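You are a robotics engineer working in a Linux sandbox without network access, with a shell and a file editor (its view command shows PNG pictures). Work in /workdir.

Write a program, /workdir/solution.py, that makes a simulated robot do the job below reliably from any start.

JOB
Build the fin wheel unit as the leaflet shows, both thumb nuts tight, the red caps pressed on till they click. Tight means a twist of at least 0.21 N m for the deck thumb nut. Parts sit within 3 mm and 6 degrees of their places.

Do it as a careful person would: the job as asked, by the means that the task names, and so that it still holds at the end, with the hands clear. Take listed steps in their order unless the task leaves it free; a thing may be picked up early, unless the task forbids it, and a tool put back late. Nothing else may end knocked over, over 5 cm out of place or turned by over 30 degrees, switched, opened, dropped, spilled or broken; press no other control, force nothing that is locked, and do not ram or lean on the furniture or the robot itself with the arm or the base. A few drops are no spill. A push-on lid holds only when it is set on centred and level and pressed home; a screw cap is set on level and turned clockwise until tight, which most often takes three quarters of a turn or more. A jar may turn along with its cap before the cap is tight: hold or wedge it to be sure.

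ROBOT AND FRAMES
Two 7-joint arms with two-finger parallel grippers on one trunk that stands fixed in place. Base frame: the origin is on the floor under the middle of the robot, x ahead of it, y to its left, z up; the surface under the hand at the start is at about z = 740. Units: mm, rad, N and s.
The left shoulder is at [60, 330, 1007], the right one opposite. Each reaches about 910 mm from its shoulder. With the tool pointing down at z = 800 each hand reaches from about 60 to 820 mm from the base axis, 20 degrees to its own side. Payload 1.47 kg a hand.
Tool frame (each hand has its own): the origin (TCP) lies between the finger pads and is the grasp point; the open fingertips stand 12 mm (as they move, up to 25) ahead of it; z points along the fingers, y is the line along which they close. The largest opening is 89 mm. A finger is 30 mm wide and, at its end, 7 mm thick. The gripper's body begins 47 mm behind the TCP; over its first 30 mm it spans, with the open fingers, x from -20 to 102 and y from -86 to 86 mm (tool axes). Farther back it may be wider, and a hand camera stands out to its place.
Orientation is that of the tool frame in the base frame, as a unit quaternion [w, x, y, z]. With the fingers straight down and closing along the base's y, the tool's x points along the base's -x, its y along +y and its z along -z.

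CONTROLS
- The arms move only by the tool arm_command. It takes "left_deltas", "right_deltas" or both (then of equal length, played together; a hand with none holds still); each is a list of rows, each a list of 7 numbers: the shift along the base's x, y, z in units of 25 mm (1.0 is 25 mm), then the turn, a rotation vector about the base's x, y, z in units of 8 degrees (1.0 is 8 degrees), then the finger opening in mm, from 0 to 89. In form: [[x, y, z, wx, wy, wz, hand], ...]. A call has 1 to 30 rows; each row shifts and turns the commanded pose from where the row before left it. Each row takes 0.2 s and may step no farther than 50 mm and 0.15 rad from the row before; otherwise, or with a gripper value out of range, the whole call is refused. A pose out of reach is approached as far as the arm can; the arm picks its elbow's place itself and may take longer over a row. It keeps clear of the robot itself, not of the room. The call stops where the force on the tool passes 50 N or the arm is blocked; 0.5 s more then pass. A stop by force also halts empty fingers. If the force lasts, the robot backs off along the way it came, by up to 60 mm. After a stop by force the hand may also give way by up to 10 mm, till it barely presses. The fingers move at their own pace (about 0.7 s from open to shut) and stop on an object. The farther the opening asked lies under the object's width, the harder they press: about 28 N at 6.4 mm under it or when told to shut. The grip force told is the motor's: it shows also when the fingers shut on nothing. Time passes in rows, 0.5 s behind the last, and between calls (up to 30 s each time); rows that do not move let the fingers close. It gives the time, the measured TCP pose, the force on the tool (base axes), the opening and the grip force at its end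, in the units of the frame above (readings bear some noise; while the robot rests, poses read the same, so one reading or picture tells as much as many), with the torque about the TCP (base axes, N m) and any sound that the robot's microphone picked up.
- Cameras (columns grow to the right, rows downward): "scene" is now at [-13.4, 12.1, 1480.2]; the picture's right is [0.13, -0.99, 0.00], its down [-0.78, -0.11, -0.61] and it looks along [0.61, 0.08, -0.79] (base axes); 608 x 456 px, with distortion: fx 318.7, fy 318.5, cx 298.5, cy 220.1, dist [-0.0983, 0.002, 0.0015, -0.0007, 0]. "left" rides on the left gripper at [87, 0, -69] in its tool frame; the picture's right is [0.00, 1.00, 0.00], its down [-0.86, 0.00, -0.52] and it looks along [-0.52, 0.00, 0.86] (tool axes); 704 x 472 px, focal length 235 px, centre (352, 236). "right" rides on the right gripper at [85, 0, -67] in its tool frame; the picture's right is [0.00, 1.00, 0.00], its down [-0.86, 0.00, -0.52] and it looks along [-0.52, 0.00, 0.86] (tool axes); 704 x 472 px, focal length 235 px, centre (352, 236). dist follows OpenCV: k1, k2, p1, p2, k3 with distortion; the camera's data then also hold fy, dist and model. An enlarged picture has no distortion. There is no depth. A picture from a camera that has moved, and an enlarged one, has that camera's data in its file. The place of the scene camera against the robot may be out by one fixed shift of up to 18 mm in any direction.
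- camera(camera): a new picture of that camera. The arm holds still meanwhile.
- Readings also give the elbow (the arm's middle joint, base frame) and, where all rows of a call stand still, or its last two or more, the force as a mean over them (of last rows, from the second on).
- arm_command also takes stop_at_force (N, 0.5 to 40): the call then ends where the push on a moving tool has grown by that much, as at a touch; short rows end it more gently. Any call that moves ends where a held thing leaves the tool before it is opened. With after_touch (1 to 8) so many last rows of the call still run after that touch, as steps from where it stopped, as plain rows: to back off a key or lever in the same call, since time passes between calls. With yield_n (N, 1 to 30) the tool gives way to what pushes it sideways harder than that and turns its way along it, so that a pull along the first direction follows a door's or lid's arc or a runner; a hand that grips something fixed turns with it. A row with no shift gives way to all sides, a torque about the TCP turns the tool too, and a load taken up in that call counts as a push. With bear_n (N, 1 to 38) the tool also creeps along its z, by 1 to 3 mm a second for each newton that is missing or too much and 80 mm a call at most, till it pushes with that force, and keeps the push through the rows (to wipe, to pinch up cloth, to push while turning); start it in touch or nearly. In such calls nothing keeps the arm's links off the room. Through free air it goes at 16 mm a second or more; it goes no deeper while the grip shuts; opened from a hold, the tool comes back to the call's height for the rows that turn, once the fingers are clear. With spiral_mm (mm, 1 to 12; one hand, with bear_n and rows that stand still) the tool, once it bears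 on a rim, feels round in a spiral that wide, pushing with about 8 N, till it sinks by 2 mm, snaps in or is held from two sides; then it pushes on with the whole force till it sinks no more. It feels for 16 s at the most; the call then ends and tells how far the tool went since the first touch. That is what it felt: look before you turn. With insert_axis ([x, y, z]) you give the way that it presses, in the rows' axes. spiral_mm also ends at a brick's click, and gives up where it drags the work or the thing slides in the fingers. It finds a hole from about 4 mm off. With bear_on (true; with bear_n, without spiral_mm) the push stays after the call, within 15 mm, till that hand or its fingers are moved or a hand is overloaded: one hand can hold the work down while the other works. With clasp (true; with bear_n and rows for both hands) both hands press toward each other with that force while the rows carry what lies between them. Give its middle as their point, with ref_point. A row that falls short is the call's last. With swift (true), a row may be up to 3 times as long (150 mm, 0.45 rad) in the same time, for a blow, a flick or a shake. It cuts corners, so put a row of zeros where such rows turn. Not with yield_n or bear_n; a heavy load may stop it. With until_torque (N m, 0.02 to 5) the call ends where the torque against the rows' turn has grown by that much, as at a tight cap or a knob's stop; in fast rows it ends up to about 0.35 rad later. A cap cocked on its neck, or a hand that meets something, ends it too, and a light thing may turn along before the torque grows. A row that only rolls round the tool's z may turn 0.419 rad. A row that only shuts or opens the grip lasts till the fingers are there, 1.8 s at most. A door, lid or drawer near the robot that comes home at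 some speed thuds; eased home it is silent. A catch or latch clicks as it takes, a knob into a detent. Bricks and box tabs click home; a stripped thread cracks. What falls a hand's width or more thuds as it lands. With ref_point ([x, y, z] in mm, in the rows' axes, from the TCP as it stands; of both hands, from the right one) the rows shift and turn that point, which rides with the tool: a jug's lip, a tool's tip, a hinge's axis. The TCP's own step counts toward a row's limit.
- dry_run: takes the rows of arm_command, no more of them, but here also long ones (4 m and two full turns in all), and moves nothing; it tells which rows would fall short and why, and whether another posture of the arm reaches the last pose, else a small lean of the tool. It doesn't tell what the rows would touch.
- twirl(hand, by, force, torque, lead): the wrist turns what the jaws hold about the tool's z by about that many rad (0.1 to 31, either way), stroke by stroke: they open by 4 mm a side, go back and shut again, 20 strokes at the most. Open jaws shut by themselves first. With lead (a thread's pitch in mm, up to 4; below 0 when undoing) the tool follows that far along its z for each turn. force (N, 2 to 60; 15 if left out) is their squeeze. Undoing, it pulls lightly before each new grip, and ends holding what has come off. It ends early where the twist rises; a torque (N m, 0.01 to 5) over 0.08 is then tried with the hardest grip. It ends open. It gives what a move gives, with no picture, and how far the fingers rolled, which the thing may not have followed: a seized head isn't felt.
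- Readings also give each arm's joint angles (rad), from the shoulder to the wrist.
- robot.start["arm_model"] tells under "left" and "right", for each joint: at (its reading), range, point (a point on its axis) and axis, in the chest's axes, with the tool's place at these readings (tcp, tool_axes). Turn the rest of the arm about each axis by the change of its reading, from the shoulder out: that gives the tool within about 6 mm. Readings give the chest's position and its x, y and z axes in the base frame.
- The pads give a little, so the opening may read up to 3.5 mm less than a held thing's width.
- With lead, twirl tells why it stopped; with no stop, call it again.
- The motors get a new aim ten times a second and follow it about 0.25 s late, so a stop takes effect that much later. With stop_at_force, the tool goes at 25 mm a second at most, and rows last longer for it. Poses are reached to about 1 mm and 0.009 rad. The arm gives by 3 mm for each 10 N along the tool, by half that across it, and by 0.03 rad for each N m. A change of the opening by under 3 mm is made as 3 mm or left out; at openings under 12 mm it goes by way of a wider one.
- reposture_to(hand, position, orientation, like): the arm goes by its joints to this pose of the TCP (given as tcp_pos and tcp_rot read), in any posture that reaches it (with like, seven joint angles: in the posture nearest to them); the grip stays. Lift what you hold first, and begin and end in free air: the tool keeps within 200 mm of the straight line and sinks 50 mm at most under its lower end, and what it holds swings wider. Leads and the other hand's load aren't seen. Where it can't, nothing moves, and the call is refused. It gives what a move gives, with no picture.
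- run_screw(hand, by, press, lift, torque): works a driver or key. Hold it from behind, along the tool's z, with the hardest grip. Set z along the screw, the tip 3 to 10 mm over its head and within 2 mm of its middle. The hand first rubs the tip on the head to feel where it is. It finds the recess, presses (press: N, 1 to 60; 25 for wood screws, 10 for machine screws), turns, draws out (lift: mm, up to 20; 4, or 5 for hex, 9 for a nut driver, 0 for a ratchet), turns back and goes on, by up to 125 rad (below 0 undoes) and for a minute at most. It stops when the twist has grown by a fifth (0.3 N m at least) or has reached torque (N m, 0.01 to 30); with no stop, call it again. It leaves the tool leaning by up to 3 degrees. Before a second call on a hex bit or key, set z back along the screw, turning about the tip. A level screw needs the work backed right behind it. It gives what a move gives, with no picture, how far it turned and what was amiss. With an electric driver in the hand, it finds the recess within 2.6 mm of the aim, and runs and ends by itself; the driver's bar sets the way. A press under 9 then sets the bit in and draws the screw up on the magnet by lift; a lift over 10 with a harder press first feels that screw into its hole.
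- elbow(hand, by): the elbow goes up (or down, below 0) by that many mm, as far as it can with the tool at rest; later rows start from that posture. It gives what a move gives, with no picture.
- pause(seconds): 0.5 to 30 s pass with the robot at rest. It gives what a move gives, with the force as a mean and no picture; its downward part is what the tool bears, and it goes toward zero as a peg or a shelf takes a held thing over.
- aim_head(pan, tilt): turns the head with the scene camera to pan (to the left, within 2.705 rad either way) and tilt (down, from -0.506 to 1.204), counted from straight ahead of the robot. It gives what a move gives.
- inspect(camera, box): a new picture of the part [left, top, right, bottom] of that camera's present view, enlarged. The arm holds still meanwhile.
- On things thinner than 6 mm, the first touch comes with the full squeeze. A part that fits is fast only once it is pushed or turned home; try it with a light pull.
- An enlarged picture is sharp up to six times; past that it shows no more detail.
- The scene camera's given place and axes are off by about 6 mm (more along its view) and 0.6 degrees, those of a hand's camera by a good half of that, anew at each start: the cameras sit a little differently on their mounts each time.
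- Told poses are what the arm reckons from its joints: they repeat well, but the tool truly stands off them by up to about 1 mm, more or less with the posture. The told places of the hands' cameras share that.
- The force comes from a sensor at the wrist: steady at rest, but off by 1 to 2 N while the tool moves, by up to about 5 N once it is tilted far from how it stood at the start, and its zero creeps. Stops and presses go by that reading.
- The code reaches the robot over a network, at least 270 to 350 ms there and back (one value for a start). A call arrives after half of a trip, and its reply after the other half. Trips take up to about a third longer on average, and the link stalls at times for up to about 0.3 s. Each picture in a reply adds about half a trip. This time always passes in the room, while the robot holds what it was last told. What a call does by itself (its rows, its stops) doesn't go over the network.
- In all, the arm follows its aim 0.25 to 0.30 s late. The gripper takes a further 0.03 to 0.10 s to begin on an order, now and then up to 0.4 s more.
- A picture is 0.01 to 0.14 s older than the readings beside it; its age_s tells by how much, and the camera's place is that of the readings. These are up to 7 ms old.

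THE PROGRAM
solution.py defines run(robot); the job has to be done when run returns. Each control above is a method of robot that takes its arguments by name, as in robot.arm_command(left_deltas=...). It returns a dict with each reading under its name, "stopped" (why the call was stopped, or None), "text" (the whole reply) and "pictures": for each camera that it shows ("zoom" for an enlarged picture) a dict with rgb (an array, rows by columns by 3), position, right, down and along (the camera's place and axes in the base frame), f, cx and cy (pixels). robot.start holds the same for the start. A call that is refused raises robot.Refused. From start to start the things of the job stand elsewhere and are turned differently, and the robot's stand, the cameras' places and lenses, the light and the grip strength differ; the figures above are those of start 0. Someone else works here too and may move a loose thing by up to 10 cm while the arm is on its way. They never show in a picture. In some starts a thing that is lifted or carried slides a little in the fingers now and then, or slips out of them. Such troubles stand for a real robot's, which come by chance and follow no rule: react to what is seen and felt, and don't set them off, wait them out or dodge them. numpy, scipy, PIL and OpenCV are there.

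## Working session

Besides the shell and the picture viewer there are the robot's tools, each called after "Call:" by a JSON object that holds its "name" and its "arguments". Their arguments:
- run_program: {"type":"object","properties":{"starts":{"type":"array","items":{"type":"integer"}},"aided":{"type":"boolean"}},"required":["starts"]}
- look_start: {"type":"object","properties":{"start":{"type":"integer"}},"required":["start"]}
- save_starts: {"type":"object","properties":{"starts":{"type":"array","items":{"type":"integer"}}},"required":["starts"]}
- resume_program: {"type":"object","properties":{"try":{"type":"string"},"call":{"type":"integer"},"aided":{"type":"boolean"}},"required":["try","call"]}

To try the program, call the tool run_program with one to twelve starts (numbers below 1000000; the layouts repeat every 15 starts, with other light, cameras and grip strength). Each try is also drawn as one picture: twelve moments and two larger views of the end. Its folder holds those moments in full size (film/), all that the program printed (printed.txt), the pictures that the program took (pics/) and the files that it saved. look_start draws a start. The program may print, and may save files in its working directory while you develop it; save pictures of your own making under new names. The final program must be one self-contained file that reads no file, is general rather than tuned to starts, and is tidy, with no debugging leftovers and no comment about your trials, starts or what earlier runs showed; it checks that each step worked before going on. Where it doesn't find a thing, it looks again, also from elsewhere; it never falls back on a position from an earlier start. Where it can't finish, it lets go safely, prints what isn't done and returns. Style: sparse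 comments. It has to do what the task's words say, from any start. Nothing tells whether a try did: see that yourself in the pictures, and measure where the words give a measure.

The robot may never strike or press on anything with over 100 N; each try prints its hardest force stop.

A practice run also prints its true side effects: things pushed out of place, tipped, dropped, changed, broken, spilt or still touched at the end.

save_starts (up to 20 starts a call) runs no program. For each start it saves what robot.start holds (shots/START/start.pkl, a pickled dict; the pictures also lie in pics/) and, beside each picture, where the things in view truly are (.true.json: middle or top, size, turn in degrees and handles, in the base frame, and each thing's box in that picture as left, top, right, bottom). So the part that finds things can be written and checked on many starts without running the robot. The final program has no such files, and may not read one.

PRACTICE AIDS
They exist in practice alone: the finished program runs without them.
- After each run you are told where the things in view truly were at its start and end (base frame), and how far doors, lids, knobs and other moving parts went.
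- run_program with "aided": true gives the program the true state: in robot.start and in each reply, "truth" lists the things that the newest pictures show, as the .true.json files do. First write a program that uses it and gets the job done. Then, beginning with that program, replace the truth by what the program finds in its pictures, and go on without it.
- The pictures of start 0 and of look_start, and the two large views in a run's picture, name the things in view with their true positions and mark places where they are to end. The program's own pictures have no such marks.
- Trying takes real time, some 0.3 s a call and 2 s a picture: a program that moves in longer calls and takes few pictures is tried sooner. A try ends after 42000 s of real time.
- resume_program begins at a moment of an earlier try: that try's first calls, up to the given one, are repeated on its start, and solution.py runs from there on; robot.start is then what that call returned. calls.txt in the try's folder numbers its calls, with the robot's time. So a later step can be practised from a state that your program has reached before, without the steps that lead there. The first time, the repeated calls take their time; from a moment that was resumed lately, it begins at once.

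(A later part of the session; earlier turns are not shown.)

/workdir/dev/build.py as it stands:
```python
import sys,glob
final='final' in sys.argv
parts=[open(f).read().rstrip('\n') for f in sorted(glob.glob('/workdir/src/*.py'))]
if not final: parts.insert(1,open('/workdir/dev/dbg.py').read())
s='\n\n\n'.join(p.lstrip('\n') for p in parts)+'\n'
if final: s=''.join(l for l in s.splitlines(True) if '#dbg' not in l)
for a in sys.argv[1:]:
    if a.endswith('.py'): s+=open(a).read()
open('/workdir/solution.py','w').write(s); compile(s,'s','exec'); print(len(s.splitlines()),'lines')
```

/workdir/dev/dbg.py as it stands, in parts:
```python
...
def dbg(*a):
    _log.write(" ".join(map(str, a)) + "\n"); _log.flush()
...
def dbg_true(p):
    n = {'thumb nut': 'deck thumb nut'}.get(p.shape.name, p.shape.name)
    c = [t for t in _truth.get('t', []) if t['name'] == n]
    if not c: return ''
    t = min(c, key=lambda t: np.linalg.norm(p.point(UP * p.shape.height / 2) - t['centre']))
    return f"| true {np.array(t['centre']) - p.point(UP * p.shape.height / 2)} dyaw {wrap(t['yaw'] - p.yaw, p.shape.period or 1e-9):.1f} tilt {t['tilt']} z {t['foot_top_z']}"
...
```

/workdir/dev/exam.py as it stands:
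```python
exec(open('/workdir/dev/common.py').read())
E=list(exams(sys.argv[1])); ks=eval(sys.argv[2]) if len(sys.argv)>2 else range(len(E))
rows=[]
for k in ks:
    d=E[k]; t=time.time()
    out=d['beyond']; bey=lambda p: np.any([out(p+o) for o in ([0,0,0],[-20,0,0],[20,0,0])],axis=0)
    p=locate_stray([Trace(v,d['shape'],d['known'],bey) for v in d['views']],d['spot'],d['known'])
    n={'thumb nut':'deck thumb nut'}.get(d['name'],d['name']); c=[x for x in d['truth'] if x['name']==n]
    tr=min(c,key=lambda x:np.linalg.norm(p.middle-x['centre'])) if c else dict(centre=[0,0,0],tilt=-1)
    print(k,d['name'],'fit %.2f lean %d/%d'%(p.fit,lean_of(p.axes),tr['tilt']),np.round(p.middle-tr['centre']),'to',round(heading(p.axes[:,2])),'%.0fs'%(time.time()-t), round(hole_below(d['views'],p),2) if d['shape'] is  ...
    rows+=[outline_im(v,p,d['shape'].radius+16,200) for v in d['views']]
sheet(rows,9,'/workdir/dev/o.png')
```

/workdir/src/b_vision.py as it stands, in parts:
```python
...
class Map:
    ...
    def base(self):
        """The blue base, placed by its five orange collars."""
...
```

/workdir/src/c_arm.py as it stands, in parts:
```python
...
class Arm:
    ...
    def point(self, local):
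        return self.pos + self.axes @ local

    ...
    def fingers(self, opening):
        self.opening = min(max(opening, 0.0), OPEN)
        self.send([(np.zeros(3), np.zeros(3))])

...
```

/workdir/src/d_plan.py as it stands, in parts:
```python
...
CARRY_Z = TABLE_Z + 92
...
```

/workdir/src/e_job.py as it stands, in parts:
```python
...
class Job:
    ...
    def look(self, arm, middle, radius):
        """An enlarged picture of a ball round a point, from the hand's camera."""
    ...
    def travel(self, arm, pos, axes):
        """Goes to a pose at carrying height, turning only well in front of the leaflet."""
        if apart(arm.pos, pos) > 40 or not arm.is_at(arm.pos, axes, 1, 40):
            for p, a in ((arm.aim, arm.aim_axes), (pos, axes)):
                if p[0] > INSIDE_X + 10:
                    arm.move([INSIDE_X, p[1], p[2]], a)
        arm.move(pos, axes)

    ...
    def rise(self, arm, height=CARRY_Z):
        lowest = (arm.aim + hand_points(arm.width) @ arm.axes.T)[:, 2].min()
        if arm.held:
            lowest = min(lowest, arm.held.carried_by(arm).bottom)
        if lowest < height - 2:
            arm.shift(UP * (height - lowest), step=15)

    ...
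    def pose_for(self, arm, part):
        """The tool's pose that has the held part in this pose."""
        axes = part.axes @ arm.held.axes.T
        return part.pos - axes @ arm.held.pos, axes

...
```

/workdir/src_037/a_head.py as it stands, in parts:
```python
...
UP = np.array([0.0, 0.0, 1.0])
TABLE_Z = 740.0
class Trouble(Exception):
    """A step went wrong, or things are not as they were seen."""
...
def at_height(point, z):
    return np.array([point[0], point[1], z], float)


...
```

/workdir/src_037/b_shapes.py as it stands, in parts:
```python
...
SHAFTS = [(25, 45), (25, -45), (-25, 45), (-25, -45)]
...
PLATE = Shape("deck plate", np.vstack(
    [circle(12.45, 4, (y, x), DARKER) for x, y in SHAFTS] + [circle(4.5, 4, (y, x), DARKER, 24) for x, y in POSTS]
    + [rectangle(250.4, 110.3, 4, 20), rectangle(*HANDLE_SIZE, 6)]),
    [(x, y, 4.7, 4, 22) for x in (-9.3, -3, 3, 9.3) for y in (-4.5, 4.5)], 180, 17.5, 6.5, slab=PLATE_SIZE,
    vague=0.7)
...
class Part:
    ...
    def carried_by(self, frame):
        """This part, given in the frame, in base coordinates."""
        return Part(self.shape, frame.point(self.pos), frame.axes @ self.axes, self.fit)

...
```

```bash
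cd /workdir && cat > dev/x_drop.py <<'EOF'


DROP = set(STEPS_TO_DROP) if "STEPS_TO_DROP" in globals() else {0, 1, 3, 6, 8, 9, 10, 11, 12, 14}
class Job(Job):
    rng = None
    def bring(self, arm, seat):
        key = len(self.built)
        if self.rng is None:
            self.rng = np.random.default_rng(int(abs(self.arms[0].lens).sum() * 1000))
        if key in DROP and seat.pos[2] > TABLE_Z + 5:
            DROP.discard(key)
            self.rise(arm); pos, axes = self.pose_for(arm, seat)
            kind = self.rng.integers(3)
            if seat.shape is PLATE: kind = 0
            if kind == 0: offset = self.rng.normal(0, 4, 2)
            elif kind == 1: offset = self.base.point(at_height(SHAFTS[self.rng.integers(2, 4)], 0))[:2] - seat.pos[:2] + self.rng.normal(0, 2.5, 2)
            else: offset = self.base.point([self.rng.uniform(-50, 20), self.rng.uniform(-90, 90), 0])[:2] - seat.pos[:2]
            self.travel(arm, pos + at_height(offset, CARRY_Z - seat.pos[2]), axes)
            held, arm.held = arm.held.carried_by(arm), None
            arm.fingers(held.shape.grip + 16)
            self.robot.pause(seconds=1.5)
            self.look(arm, seat.pos, 200)
            dbg('DROPPED', key, held.shape.name, kind, (held.pos - self.base.pos)[:2].round(), dbg_true(Part(held.shape, held.pos - 30 * UP)))
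            raise Trouble("dropped on purpose")
        return super().bring(arm, seat)
EOF
python3 dev/build.py dev/x_drop.py
```

```text
1785 lines
```

Call:
{"name": "run_program", "arguments": {"starts": [1012,1005,1006], "aided": true}}

```text
start 1012: the program ran to its end; ended at 214 s after 112 calls; force stops 0; side effects: none; picture: runs/041_start1012/film.png
truly, at the start (base frame, mm): drive gear middle [552.0, -167.0, 763.0], turned -69.0 degrees; pulling wheel middle [455.0, 114.0, 747.0], turned 139.0 degrees; drive gear middle [739.0, -292.0, 763.0], turned 12.0 degrees; sealing wheel middle [473.0, 195.0, 747.0], turned -22.0 degrees; drive gear middle [777.0, -477.0, 763.0], turned 100.0 degrees; pulling wheel middle [480.0, -422.0, 747.0], turned -151.0 degrees; drive gear middle [761.0, -377.0, 763.0], turned -170.0 degrees; sealing wheel middle [445.0, 18.0, 747.0], turned -111.0 degrees; idler gear middle [626.0, -360.0, 751.0], turned 89.0 degrees; deck plate middle [655.0, 180.0, 751.0], turned -10.0 degrees; wheel cap middle [575.0, -12.0, 747.0], turned -62.0 degrees; wheel cap middle [779.0, 38.0, 747.0], turned 98.0 degrees; wheel cap middle [573.0, 326.0, 747.0], turned -131.0 degrees; wheel cap middle [658.0, 362.0, 747.0], turned 116.0 degrees; deck thumb nut middle [758.0, -222.0, 755.0], turned -2.0 degrees; deck thumb nut middle [899.0, -382.0, 755.0], turned -134.0 degrees
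truly, at the end (base frame, mm): drive gear middle [551.0, -168.0, 763.0], turned -70.0 degrees; pulling wheel middle [455.0, 114.0, 747.0], turned 139.0 degrees; drive gear middle [739.0, -292.0, 763.0], turned 12.0 degrees; sealing wheel middle [473.0, 195.0, 747.0], turned -22.0 degrees; drive gear middle [777.0, -477.0, 763.0], turned 100.0 degrees; pulling wheel middle [480.0, -422.0, 747.0], turned -151.0 degrees; drive gear middle [761.0, -377.0, 763.0], turned -170.0 degrees; sealing wheel middle [445.0, 18.0, 747.0], turned -111.0 degrees; idler gear middle [586.0, -192.0, 751.0], turned 108.0 degrees; deck plate middle [655.0, 180.0, 751.0], turned -10.0 degrees; wheel cap middle [575.0, -12.0, 747.0], turned -62.0 degrees; wheel cap middle [779.0, 38.0, 747.0], turned 98.0 degrees; wheel cap middle [573.0, 326.0, 747.0], turned -131.0 degrees; wheel cap middle [658.0, 362.0, 747.0], turned 116.0 degrees; deck thumb nut middle [758.0, -222.0, 755.0], turned -2.0 degrees; deck thumb nut middle [899.0, -382.0, 755.0], turned -134.0 degrees
Looking again: dropped on purpose
Looking again: the idler gear is not where it was seen
Looking again: the idler gear is not where it was seen
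Looking again: the idler gear is not where it was seen
Looking again: the idler gear is not where it was seen
Looking again: the idler gear is not where it was seen
Looking again: the idler gear is not where it was seen
Looking again: the idler gear is not where it was seen
Stopped: the idler gear could not be fitted
Not fitted: idler gear, drive gear, drive gear, drive gear, drive gear, deck plate, thumb nut, thumb nut, pulling wheel, pulling wheel, sealing wheel, sealing wheel, wheel cap, wheel cap, wheel cap, wheel cap

start 1005: the program ran to its end; ended at 1893 s after 857 calls; force stops 0; side effects: none; picture: runs/041_start1005/film.png
truly, at the start (base frame, mm): drive gear middle [586.0, -98.0, 763.0], turned 96.0 degrees; pulling wheel middle [780.0, -29.0, 747.0], turned 52.0 degrees; drive gear middle [625.0, -315.0, 763.0], turned 164.0 degrees; sealing wheel middle [561.0, 224.0, 747.0], turned -47.0 degrees; drive gear middle [556.0, -197.0, 763.0], turned -78.0 degrees; pulling wheel middle [505.0, -53.0, 747.0], turned 84.0 degrees; drive gear middle [723.0, -124.0, 763.0], turned -127.0 degrees; sealing wheel middle [525.0, 395.0, 747.0], turned -43.0 degrees; idler gear middle [585.0, 69.0, 751.0], turned -159.0 degrees; deck plate middle [680.0, 441.0, 751.0], turned -75.0 degrees; wheel cap middle [494.0, 193.0, 747.0], turned -60.0 degrees; wheel cap middle [490.0, 261.0, 747.0], turned -4.0 degrees; wheel cap middle [698.0, 254.0, 747.0], turned -116.0 degrees; wheel cap middle [774.0, 269.0, 747.0], turned -161.0 degrees; deck thumb nut middle [454.0, -246.0, 755.0], turned -140.0 degrees; deck thumb nut middle [547.0, -293.0, 755.0], turned -42.0 degrees
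truly, at the end (base frame, mm): 
Looking again: dropped on purpose
Looking again: the idler gear is not yet upright
Looking again: the idler gear is not yet upright
Looking again: the idler gear is not yet upright
Looking again: the idler gear is not yet upright
Looking again: the idler gear is not yet upright
Looking again: the idler gear is not yet upright
Looking again: the idler gear is not yet upright
Stopped: the idler gear could not be fitted
Not fitted: idler gear, drive gear, drive gear, drive gear, drive gear, deck plate, thumb nut, thumb nut, pulling wheel, pulling wheel, sealing wheel, sealing wheel, wheel cap, wheel cap, wheel cap, wheel cap

start 1006: the program ran to its end; ended at 3182 s after 1387 calls; force stops 0; side effects: fin cap on the floor; picture: runs/041_start1006/film.png
truly, at the start (base frame, mm): drive gear middle [608.0, -272.0, 763.0], turned 79.0 degrees; pulling wheel middle [700.0, -296.0, 747.0], turned -100.0 degrees; drive gear middle [497.0, -512.0, 763.0], turned 165.0 degrees; sealing wheel middle [502.0, 239.0, 747.0], turned 84.0 degrees; drive gear middle [767.0, -36.0, 763.0], turned 118.0 degrees; pulling wheel middle [554.0, -179.0, 747.0], turned -34.0 degrees; drive gear middle [819.0, -349.0, 763.0], turned 32.0 degrees; sealing wheel middle [481.0, 21.0, 747.0], turned 4.0 degrees; idler gear middle [472.0, -269.0, 751.0], turned 99.0 degrees; deck plate middle [665.0, 139.0, 751.0], turned -1.0 degrees; wheel cap middle [520.0, 361.0, 747.0], turned -63.0 degrees; wheel cap middle [602.0, 312.0, 747.0], turned 138.0 degrees; wheel cap middle [716.0, 373.0, 747.0], turned 81.0 degrees; wheel cap middle [835.0, 220.0, 747.0], turned -106.0 degrees; deck thumb nut middle [755.0, -167.0, 755.0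], turned -24.0 degrees; deck thumb nut middle [631.0, -410.0, 755.0], turned -132.0 degrees
truly, at the end (base frame, mm): drive gear middle [700.0, -145.0, 783.0], turned 128.0 degrees; pulling wheel middle [650.0, -56.0, 799.0], turned -111.0 degrees; drive gear middle [700.0, -55.0, 783.0], turned 109.0 degrees; sealing wheel middle [650.0, -145.0, 799.0], turned 11.0 degrees; drive gear middle [650.0, -145.0, 783.0], turned 132.0 degrees; pulling wheel middle [700.0, -55.0, 799.0], turned 51.0 degrees; drive gear middle [650.0, -56.0, 783.0], turned 9.0 degrees; sealing wheel middle [700.0, -145.0, 799.0], turned -53.0 degrees; idler gear middle [700.0, -101.0, 771.0], turned 33.0 degrees; deck plate middle [675.0, -100.0, 796.0], turned 90.0 degrees; wheel cap middle [700.0, -55.0, 813.0], turned -36.0 degrees; wheel cap middle [-4.0, 841.0, 13.0], turned -63.0 degrees; wheel cap middle [700.0, -145.0, 813.0], turned 41.0 degrees; wheel cap middle [650.0, -55.0, 813.0], turned -126.0 degrees; deck thumb nut middle [675.0, -210.0, 805.0], turned -28.0 degrees; deck thumb nut middle [675.0, 10.0, 805.0], turned -132.0 degrees
Looking again: dropped on purpose
Looking again: the idler gear is not yet upright
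Looking again: dropped on purpose
Looking again: dropped on purpose
Looking again: dropped on purpose
The nut holds against 0.24 N m.
The nut holds against 0.24 N m.
Looking again: dropped on purpose
Looking again: the pulling wheel does not go in
Looking again: dropped on purpose
Looking again: dropped on purpose
Looking again: dropped on purpose
Looking again: dropped on purpose
Looking again: the wheel cap slipped out
Looking again: dropped on purpose
Looking again: no wheel cap is in sight
Looking again: no wheel cap is in sight
Looking again: no wheel cap is in sight
Looking again: no wheel cap is in sight
Looking again: no wheel cap is in sight
Looking again: no wheel cap is in sight
Looking again: no wheel cap is in sight
Looking again: no wheel cap is in sight
Stopped: the wheel cap could not be fitted
Not fitted: wheel cap
```

```bash
cd /workdir && for s in 1012 1005; do echo == $s; grep -A22 DROPPED runs/041_start$s/dbg.txt | grep -v parked | cut -c1-200; done; echo == 1006; grep -E "DROPPED|RETRY|examined|by edges|TURNOVER|STEP|STOP|HEARD" runs/041_start1006/dbg.txt | head -75 | cut -c1-180
```

```text
== 1012
DROPPED 0 idler gear 2 [-46. -57.] | true [-43.81 -34.49 -61.2 ] dyaw -0.0 tilt 180 z [740.0, 762.0]
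RETRY dropped on purpose
survey dri:734,-291 dri:756,-376 dri:771,-476 dri:548,-166 sea:445,19 pul:455,114 whe:575,-11 pul:478,-422 sea:473,195 whe:574,326 whe:659,362 thu:900,-384 whe:779,37 thu:759,-223 idl:819,-296 idl:593
  sight idler gear [ 586.57 -191.85  740.  ] 0.0 0.37 | true [-0.57 -0.15  0.  ] dyaw -0.0 tilt 180 z [740.0, 762.0]
  pic 1
RETRY the idler gear is not where it was seen
survey dri:734,-291 dri:771,-476 dri:756,-376 dri:548,-166 sea:445,18 whe:575,-11 pul:455,114 pul:478,-422 sea:473,195 whe:574,326 whe:659,362 whe:779,37 thu:900,-384 thu:759,-222 idl:819,-296 idl:593
  sight idler gear [ 586.46 -191.85  740.  ] 0.0 0.38 | true [-0.46 -0.15  0.  ] dyaw -0.0 tilt 180 z [740.0, 762.0]
  pic 2
RETRY the idler gear is not where it was seen
survey dri:734,-291 dri:756,-376 dri:771,-476 dri:548,-166 sea:445,18 whe:575,-11 pul:455,114 sea:473,195 pul:478,-422 whe:574,326 whe:659,362 thu:900,-384 whe:779,37 thu:759,-223 idl:818,-296 idl:593
  sight idler gear [ 586.59 -191.59  740.  ] 0.0 0.36 | true [-0.59 -0.41  0.  ] dyaw -0.0 tilt 180 z [740.0, 762.0]
  pic 3
RETRY the idler gear is not where it was seen
survey dri:734,-291 dri:756,-376 dri:771,-476 dri:548,-166 sea:445,19 pul:455,114 whe:575,-11 sea:473,195 pul:478,-422 whe:574,326 whe:659,362 thu:900,-384 whe:779,37 thu:759,-223 idl:819,-296 idl:593
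== 1005
DROPPED 0 idler gear 2 [ 15. -17.] | true [-18.01  -2.05 -45.8 ] dyaw -0.0 tilt 180 z [756.0, 778.0]
RETRY dropped on purpose
survey dri:583,-97 dri:554,-197 dri:623,-314 dri:719,-123 whe:494,193 whe:490,261 pul:505,-52 thu:453,-246 sea:560,223 thu:548,-294 pul:780,-28 sea:523,395 whe:698,255 whe:772,269 dec:680,443 0
  unit [ 0.03 -0.22  0.09] 0.0 0.83 137
  placed [-0.06 -0.14 -2.01] 0.15 | true [-27.46 -18.71  -2.29] dyaw 0.0 tilt 180 z [756.0, 778.0]
  suspect [692.31  82.08 750.  ] 0.73
  examined [672.81  80.58 766.  ] lean 177 to -175 754.6 0.53 False | true [0.19 0.42 1.  ] dyaw -0.0 tilt 180 z [756.0, 778.0]
TURNOVER left (5, 0) (-31, 0) [480.    80.   751.45] 177
  shut 44.4 56.93472472284045 [-0.06 -0.21 -0.23] [0.3 0.6 0.5]
  turned over [ 1.    0.18 -1.78] [0.1 0.7 1.1] 44.4
  examined [480.    80.5  763.42] lean 15 to -176 747.0 0.55 False | true [193.     0.5    3.58] dyaw -0.0 tilt 180 z [756.0, 778.0]
TURNOVER left (4, 0) (-31, 0) [480.    80.   756.46] 15
  shut 44.4 56.83615162611154 [-0.15 -0.84  0.28] [0.2 0.4 0.8]
  turned over [ 0.72 -0.5   7.44] [0.3 0.4 0.9] 44.4
  examined [480.    78.   762.56] lean 18 to 165 745.3 0.55 False | true [193.     3.     4.44] dyaw -0.0 tilt 180 z [756.0, 778.0]
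TURNOVER left (-15, 0) (-31, 0) [480.    80.   757.28] 18
  shut 43.6 56.81336666748646 [ 0.5  -0.41  0.13] [0.2 0.5 0.9]
  turned over [ 0.25 -0.54  5.51] [0.1 0.5 0.8] 43.6
  examined [480.   78.5 763.2] lean 14 to -169 747.0 0.55 False | true [  2.    0.5 -12.2] dyaw 0.0 tilt 180 z [740.0, 762.0]
TURNOVER left (11, 0) (-31, 0) [480.   80.  756.2] 14
  shut 44.0 56.765679784510404 [-0.13  0.16  0.24] [0.2 0.4 1.1]
== 1006
STEP 0 idler gear right 0 8 36 -2.8 None
DROPPED 0 idler gear 1 [-21. -47.] | true [ 38.72 -32.7  -45.2 ] dyaw -0.0 tilt 0 z [756.0, 778.0]
RETRY dropped on purpose
  examined [ 692.39 -180.66  756.  ] lean 172 to 138 743.7 0.34 False | true [ 0.61  0.66 11.  ] dyaw 0.0 tilt 0 z [756.0, 778.0]
RETRY the idler gear is not yet upright
  examined [ 692.89 -180.66  756.5 ] lean 173 to 104 744.3 0.34 False | true [ 0.11  0.66 10.5 ] dyaw -0.0 tilt 0 z [756.0, 778.0]
TURNOVER right (89, 0) (-4, 0) [ 480.   -360.    752.18] 173
  examined [ 481.56 -359.48  751.  ] lean 0 to 0 740.0 0.72 False | true [-0.56  0.48  0.  ] dyaw 0.0 tilt 0 z [740.0, 762.0]
STEP 0 idler gear right 0 -4 48 -2.8 None
STEP 1 drive gear right 6 -24 80 -3.7 None
DROPPED 1 drive gear 1 [-22.  48.] | true [ 91.21  45.19 -57.  ] dyaw 10.0 tilt 91 z [731.0, 803.0]
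RETRY dropped on purpose
  examined [745.39  -7.16 764.93] lean 98 to -141 740.0 0.51 False | true [-0.39  0.16  2.07] dyaw -6.1 tilt 91 z [731.0, 803.0]
TURNOVER right (54, 30) (-7, 30) [ 480.   -380.    764.93] 98
  examined [ 459.5  -378.5   757.74] lean 116 to 143 740.0 0.72 False | true [-0.5  -0.5   0.26] dyaw 12.6 tilt 118 z [723.0, 793.0]
TURNOVER left (-37, 45) (254, 30) [ 480.   -100.    775.37] 41
  examined [ 476.35 -126.94  763.  ] lean 0 to 0 740.0 1.0 False | true [-0.35 -0.06  0.  ] dyaw 0.8 tilt 0 z [740.0, 786.0]
STEP 1 drive gear right 6 28 28 -3.7 None
STEP 2 drive gear right 0 4 56 -3.6 None
STEP 3 drive gear right 18 0 24 -3.9 None
DROPPED 3 drive gear 2 [  8. -68.] | true [ 16.64  23.79 -41.89] dyaw 17.0 tilt 0 z [760.0, 806.0]
RETRY dropped on purpose
  examined [ 649.39 -255.16  757.9 ] lean 117 to 169 740.0 0.63 False | true [-0.39 -0.84  1.1 ] dyaw -15.8 tilt 117 z [717.0, 800.0]
TURNOVER right (79, 0) (-4, 0) [ 480.   -360.    757.86] 117
  examined [ 481.   -367.    757.96] lean 115 to 85 740.0 0.65 False | true [-1.   -1.    0.04] dyaw 2.0 tilt 118 z [723.0, 793.0]
TURNOVER right (265, 45) (26, 30) [ 480.   -360.    775.25] 40
  examined [ 494.96 -361.03  763.  ] lean 0 to 0 740.0 0.99 False | true [0.04 0.03 0.  ] dyaw -0.6 tilt 0 z [740.0, 786.0]
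STEP 3 drive gear right 0 -4 4 -2.7 None
STEP 4 drive gear right 18 12 4 -4.2 None
STEP 5 deck plate right 24 -1 91 -5.3 None
STEP 6 thumb nut right 0 -8 36 -3.2 None
DROPPED 6 thumb nut 0 [ -8. 112.] | true [-146.72    9.39  -64.9 ] dyaw 0.0 tilt 75 z [729.0, 775.0]
RETRY dropped on purpose
  examined [525.89  20.84 755.59] lean 177 to -151 740.0 0.51 False | true [-4.89  0.16 -3.59] dyaw -0.0 tilt 75 z [729.0, 775.0]
TURNOVER left (-1, 60) (-20, 15) [580.   140.   756.73] 103
  examined [583.5 136.  755. ] lean 180 to 0 740.0 0.86 False | true [-0.5  0.   0. ] dyaw 0.0 tilt 180 z [740.0, 770.0]
TURNOVER left (0, 60) (10, 30) [580.   140.   756.34] 90
  examined [580.5  139.5  753.86] lean 89 to -170 740.0 0.74 False | true [-1.5   0.5   0.14] dyaw -0.0 tilt 90 z [735.0, 773.0]
TURNOVER left (10, 60) (10, 30) [580.   140.   755.07] 1
  examined [581.57 139.64 755.  ] lean 0 to 0 740.0 0.98 False | true [-0.57  0.36  0.  ] dyaw 0.0 tilt 0 z [740.0, 770.0]
STEP 6 thumb nut left 0 -20 -8 -2.8 None
STEP 7 thumb nut right 24 0 32 -6.8 [520. -60. 740.]
STEP 7 thumb nut right 0 32 -20 -2.5 None
STEP 8 pulling wheel right 0 44 -29 -3.7 None
DROPPED 8 pulling wheel 1 [-25. -47.] | true [ -4.   -31.74   5.9 ] dyaw 21.0 tilt 110 z [781.0, 849.0]
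RETRY dropped on purpose
  by edges [ 666.5  -106.38  823.59] 43 0.14 | true [-25.5  -92.62 -26.59] dyaw -11.1 tilt 180 z [790.0, 804.0]
  examined [659.52 -48.66 790.  ] lean 0 to 0 783.0 0.0 False | true [ -18.52 -150.34    7.  ] dyaw 9.0 tilt 180 z [790.0, 804.0]
  by edges [ 640.64 -198.76  796.76] 1 0.91 | true [ 0.36 -0.24  0.24] dyaw -3.5 tilt 180 z [790.0, 804.0]
  examined [ 640.64 -198.76  796.76] lean 1 to 75 789.3 0.91 True | true [ 0.36 -0.24  0.24] dyaw -3.5 tilt 180 z [790.0, 804.0]
STEP 8 pulling wheel right 0 -12 47 -5.4 None
RETRY the pulling wheel does not go in
  examined [498.32 -79.88 747.  ] lean 0 to 0 740.0 1.0 False | true [-0.32 -0.12  0.  ] dyaw -0.4 tilt 180 z [740.0, 754.0]
STEP 8 pulling wheel right 0 24 5 -3.5 None
STEP 9 pulling wheel right 0 -4 -9 -3.4 None
DROPPED 9 pulling wheel 0 [-29.  45.] | true [ 53.16   0.53 -10.2 ] dyaw -8.0 tilt 180 z [792.0, 806.0]
RETRY dropped on purpose
  examined [584.53 -35.64 747.  ] lean 0 to 0 740.0 0.97 False | true [115.47 -19.36  52.  ] dyaw 22.1 tilt 180 z [792.0, 806.0]
STEP 9 pulling wheel right 6 0 -21 -5.5 None
STEP 10 sealing wheel right 0 40 -56 -3.3 None
DROPPED 10 sealing wheel 2 [-36.  48.] | true [-122.98  -97.74  -61.8 ] dyaw -26.0 tilt 0 z [740.0, 754.0]
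RETRY dropped on purpose
  examined [ 516.52 -150.41  747.  ] lean 0 to 0 740.0 1.0 False | true [-0.52  0.41  0.  ] dyaw -0.4 tilt 0 z [740.0, 754.0]
STEP 10 sealing wheel right 0 8 -27 -3.7 None
STEP 11 sealing wheel right 6 32 -13 -3.9 None
DROPPED 11 sealing wheel 2 [  5. -78.] | true [-0.78  4.22  9.3 ] dyaw 13.0 tilt 19 z [804.0, 835.0]
RETRY dropped on purpose
  examined [ 689.89 -174.16  810.5 ] lean 18 to 103 796.4 0.11 False | true [-9.89  0.16  8.5 ] dyaw 20.6 tilt 19 z [804.0, 835.0]
  by edges [ 680.61 -174.87  819.73] 20 0.92 | true [-0.61  0.87 -0.73] dyaw -2.6 tilt 19 z [804.0, 835.0]
  examined [ 680.61 -174.87  819.73] lean 20 to 84 804.9 0.92 True | true [-0.61  0.87 -0.73] dyaw -2.6 tilt 19 z [804.0, 835.0]
TURNOVER right (84, 0) (38, 0) [480.     0.   754.85] 20
  examined [481.97  -2.36 747.  ] lean 0 to 0 740.0 1.0 False | true [0.03 0.36 0.  ] dyaw -2.9 tilt 0 z [740.0, 754.0]
STEP 11 sealing wheel right 0 36 -18 -3.1 None
STEP 12 wheel cap left 12 4 -36 -5.3 None
DROPPED 12 wheel cap 1 [-28. -49.] | true [-12.53 -32.59 -12.91] dyaw -0.0 tilt 180 z [790.0, 804.0]
```

```bash
cd /workdir && python3 dev/exam.py '041_start1005' '[0,1,3]'; cp dev/o.png /tmp/a.png; python3 dev/exam.py '041_start1006' '[0,1,2]';  python3 -c "
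import cv2,numpy as np
cv2.imwrite('dev/o.png',np.vstack([cv2.imread('/tmp/a.png'),cv2.imread('dev/o.png')]))"; grep -A24 "by edges \[ 640" runs/041_start1006/dbg.txt | cut -c1-170; grep -E "DROPPED|RETRY|examined|by edges|TURNOVER|STEP|STOP|HEARD" runs/041_start1006/dbg.txt | sed -n 76,95p | cut -c1-180
```

```text
0 idler gear fit 0.53 lean 177/180 [-1. -0. -1.] to -175 1s 
1 idler gear fit 0.54 lean 10/180 [-192.   -1.   -4.] to -172 2s 
3 idler gear fit 0.55 lean 10/180 [-2. -0. 12.] to -167 2s 
0 idler gear fit 0.71 lean 0/0 [ 1. -0. -0.] to 103 2s 
1 idler gear fit 0.34 lean 176/0 [  0.  -1. -12.] to 37 1s 
2 idler gear fit 0.72 lean 0/0 [ 1. -0.  0.] to 0 1s 
  by edges [ 640.64 -198.76  796.76] 1 0.91 | true [ 0.36 -0.24  0.24] dyaw -3.5 tilt 180 z [790.0, 804.0]
  examined [ 640.64 -198.76  796.76] lean 1 to 75 789.3 0.91 True | true [ 0.36 -0.24  0.24] dyaw -3.5 tilt 180 z [790.0, 804.0]
  gear [-0.05 -0.17  0.02] -4.0 0.9 | true [-0.44  0.88 -0.64] dyaw 0.0 tilt 0 z [760.0, 806.0]
  sight pulling wheel [ 640.22 -199.13  789.76] 9.4 0.93 | true [0.75 0.01 0.24] dyaw -0.4 tilt 180 z [790.0, 804.0]
STEP 8 pulling wheel right 0 -12 47 -5.4 None
  sight pulling wheel [ 640.39 -199.07  789.76] 9.3 0.91 | true [ 0.58 -0.05  0.24] dyaw -0.3 tilt 180 z [790.0, 804.0]
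  shut 49.0 [-0.31  0.24  0.75] [-0.1 -0.1 -0.1] [0.2 0.6 0. ]
  held [ 0.48 -0.15  0.73] 0.1 0.22 49.0 | true [-0.7  -0.04 -0.39] dyaw 0.5 tilt 159 z [822.0, 855.0]
  unit [0. 0. 0.] 0.0 0.0 0
  push 0 18.6 [-0.14  0.55] [-0.1  0.4  1.9]
  push 1 17.8 [0.86 0.65] [2.  1.5 5.2]
  push 2 11.7 [1.06 1.25] [5.4 3.5 0.3]
  push 0 11.0 [1.26 1.15] [2.5 2.1 2.2]
  push 1 10.9 [1.36 1.35] [1.9 1.7 5.5]
  push 2 10.9 [1.46 1.15] [-0.5  0.6  9.8]
  push 3 10.8 [1.66 1.35] [-1.3  0.6 10.6]
  push 4 10.7 [1.56 1.25] [-0.4  0.2 11.8]
  push 5 10.5 [1.56 1.25] [-0.5 -0.5 13.3]
  push 6 10.5 [1.06 1.15] [-1.1 -0.2 11.7]
  push 7 10.0 [1.06 1.15] [-0.4  0.5 12.4]
  push 8 9.7 [1.46 1.35] [-0.4  0.5 12.6]
  push 9 9.6 [1.56 1.35] [-0.2  0.4 11.1]
RETRY the pulling wheel does not go in
  parked left [-0.33, -0.098, -0.351, 2.162, -0.035, 1.068, 0.026]
  parked right [-0.309, -0.096, -0.368, 2.162, -0.044, 1.065, 0.042]
RETRY dropped on purpose
  examined [ 635.39 -181.66  798.  ] lean 175 to 94 790.1 0.41 False | true [-0.39 -0.34 -1.  ] dyaw -0.0 tilt 180 z [790.0, 804.0]
TURNOVER right (259, 45) (38, 30) [480.     0.   756.62] 100
  examined [492.    -2.5  753.07] lean 91 to 38 740.0 0.63 False | true [-1.   -0.5  -0.07] dyaw 0.0 tilt 90 z [737.0, 769.0]
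TURNOVER left (218, 45) (-38, 15) [480.    -0.   753.12] 31
  examined [486.5   -5.   747.67] lean 176 to -128 740.0 0.63 False | true [ 0.5  -0.   -0.67] dyaw -0.0 tilt 180 z [740.0, 754.0]
TURNOVER right (52, 60) (38, 15) [480.     0.   753.79] 101
  examined [478.5    8.5  754.05] lean 91 to -140 741.0 0.74 False | true [-1.5  -0.5  -1.05] dyaw 0.0 tilt 90 z [737.0, 769.0]
TURNOVER right (40, 60) (38, 0) [480.    -0.   751.01] 31
  examined [484.31  -1.23 747.  ] lean 0 to 0 742.0 0.95 False | true [-1.31  0.23  0.  ] dyaw -0.0 tilt 0 z [740.0, 754.0]
STEP 12 wheel cap right 0 36 -12 -4.6 None
STEP 13 wheel cap left 24 0 -36 -6.2 None
  HEARD heard: thud, thud ; stopped in row 11 (left hand): the held thing left the tool; the commanded pose is now the measured one [517.8 256.2 915. ]
  STOP stopped in row 11 (left hand): the held thing left the tool; the commanded pose is now the measured one [517.8 256.2 915. ]
RETRY the wheel cap slipped out
STEP 13 wheel cap left 24 4 -40 -6.2 None
STEP 14 wheel cap left 24 -8 -24 -6.0 None
DROPPED 14 wheel cap 0 [-24.  46.] | true [-1.07  0.1   6.1 ] dyaw 0.0 tilt 0 z [808.0, 822.0]
RETRY dropped on purpose
RETRY no wheel cap is in sight
```

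View /workdir/dev/o.png

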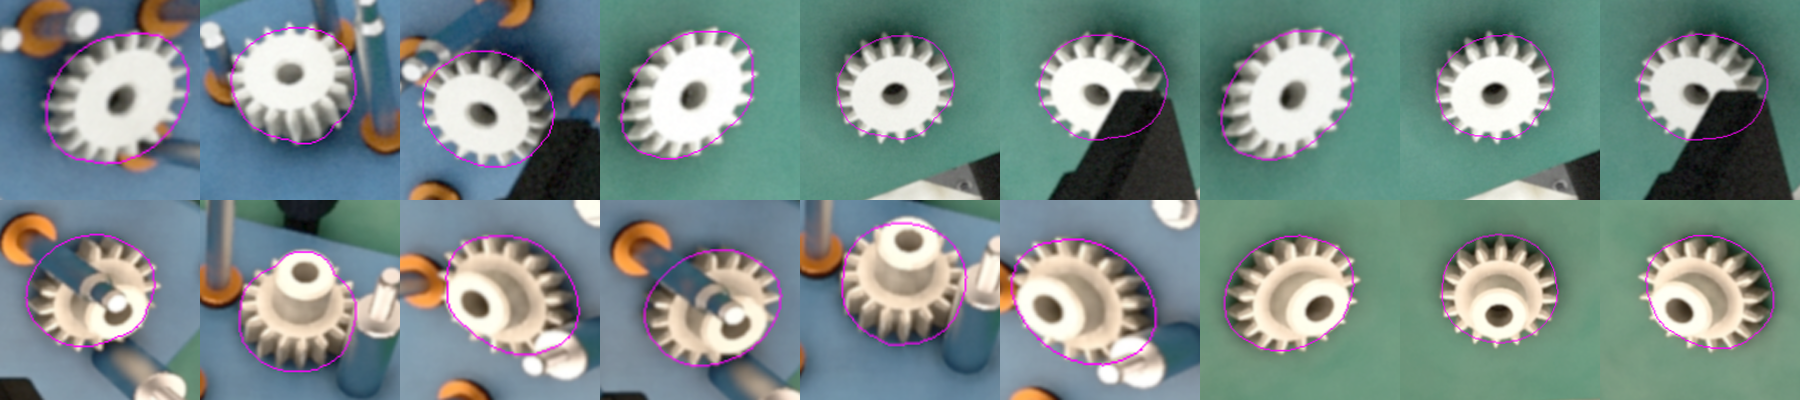

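```bash
cd /workdir && grep -B6 -A10 "row 11 (left" runs/041_start1006/dbg.txt | cut -c1-220 | head -24; grep -h "STOP.*left the tool" runs/0[234]*/dbg.txt | sed 's/: the held.*one//' | cut -c1-100; grep -h "slipped" runs/0[34]*/dbg.txt | wc -l
```

```text
  shut 25.9 [-0.05  0.15  0.08] [-0.7 -1.1  0. ] [ 2.1 -0.8 -2.2]
  SHORT left hand out of reach, approached as far as the arm can: row 14 (row 14: joint 1 at its end (1 is at the shoulder); short by 25.0 mm and 0.035 rad) [ 646.3 -119.2  861.9]
  OFF [-3.7  24.18 -1.8 ] [0.32 0.03 1.93]
  SHORT left hand out of reach, approached as far as the arm can: row 1 (row 1: joint 1 at its end (1 is at the shoulder); short by 27.0 mm and 0.017 rad) [ 648.4 -118.1  863.3]
  OFF [-49.03  25.28  -0.4 ] [-0.03  0.05  2.46]
UNTWIST left [-0.649, -0.084, -0.038, 2.155, -0.005, 1.073, 0.014]
  HEARD heard: thud, thud ; stopped in row 11 (left hand): the held thing left the tool; the commanded pose is now the measured one [517.8 256.2 915. ]
  STOP stopped in row 11 (left hand): the held thing left the tool; the commanded pose is now the measured one [517.8 256.2 915. ]
RETRY the wheel cap slipped out
  parked left [-0.59, -0.086, -0.098, 2.159, -0.007, 1.07, 0.012]
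  parked right [-0.476, -0.087, -0.209, 2.157, -0.019, 1.072, 0.026]
survey whe:717,373 whe:834,219 0
  unit [-0.2   0.26  0.04] 0.04 0.45 32
  placed [ 0.02 -0.02 -0.47] 0.1 | true [-0.31 90.73 -0.16] dyaw -0.0 tilt 0 z [806.0, 820.0]
  suspect [ 345.39 -820.66  750.  ] 0.0
  suspect [ 345.39 -820.66  750.  ] 0.0
  suspect [ 345.39 -820.66  750.  ] 0.0
  suspect [ 345.39 -820.66  750.  ] 0.0
  STOP stopped in row 4 (right hand) [ 650.3 -294.8  874.1]
  STOP stopped in row 5 (left hand) [ 591.1 -111.7  834.2]
  STOP stopped in row 7 (left hand) [475.6  -3.9 869.4]
  STOP stopped in row 4 (left hand) [559.1 -13.2 816.4]
  STOP stopped in row 5 (left hand) [489.2 240.2 827. ]
  STOP stopped in row 5 (left hand) [543.1 252.4 857.4]
  STOP stopped in row 6 (left hand) [650.2 246.1 861.2]
  STOP stopped in row 7 (left hand) [540.5  -0.1 870.7]
  STOP stopped in row 7 (left hand) [648.5  93.2 862.7]
  STOP stopped in row 10 (right hand) [595.4  21.6 863.7]
  STOP stopped in row 8 (right hand) [ 639.1 -114.8  871.3]
  STOP stopped in row 7 (left hand) [577.7 146.8 858.9]
  STOP stopped in row 7 (right hand) [ 782.2 -296.   874.2]
  STOP stopped in row 10 (left hand) [650.8  97.2 862. ]
  STOP stopped in row 11 (left hand) [517.8 256.2 915. ]
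8
```

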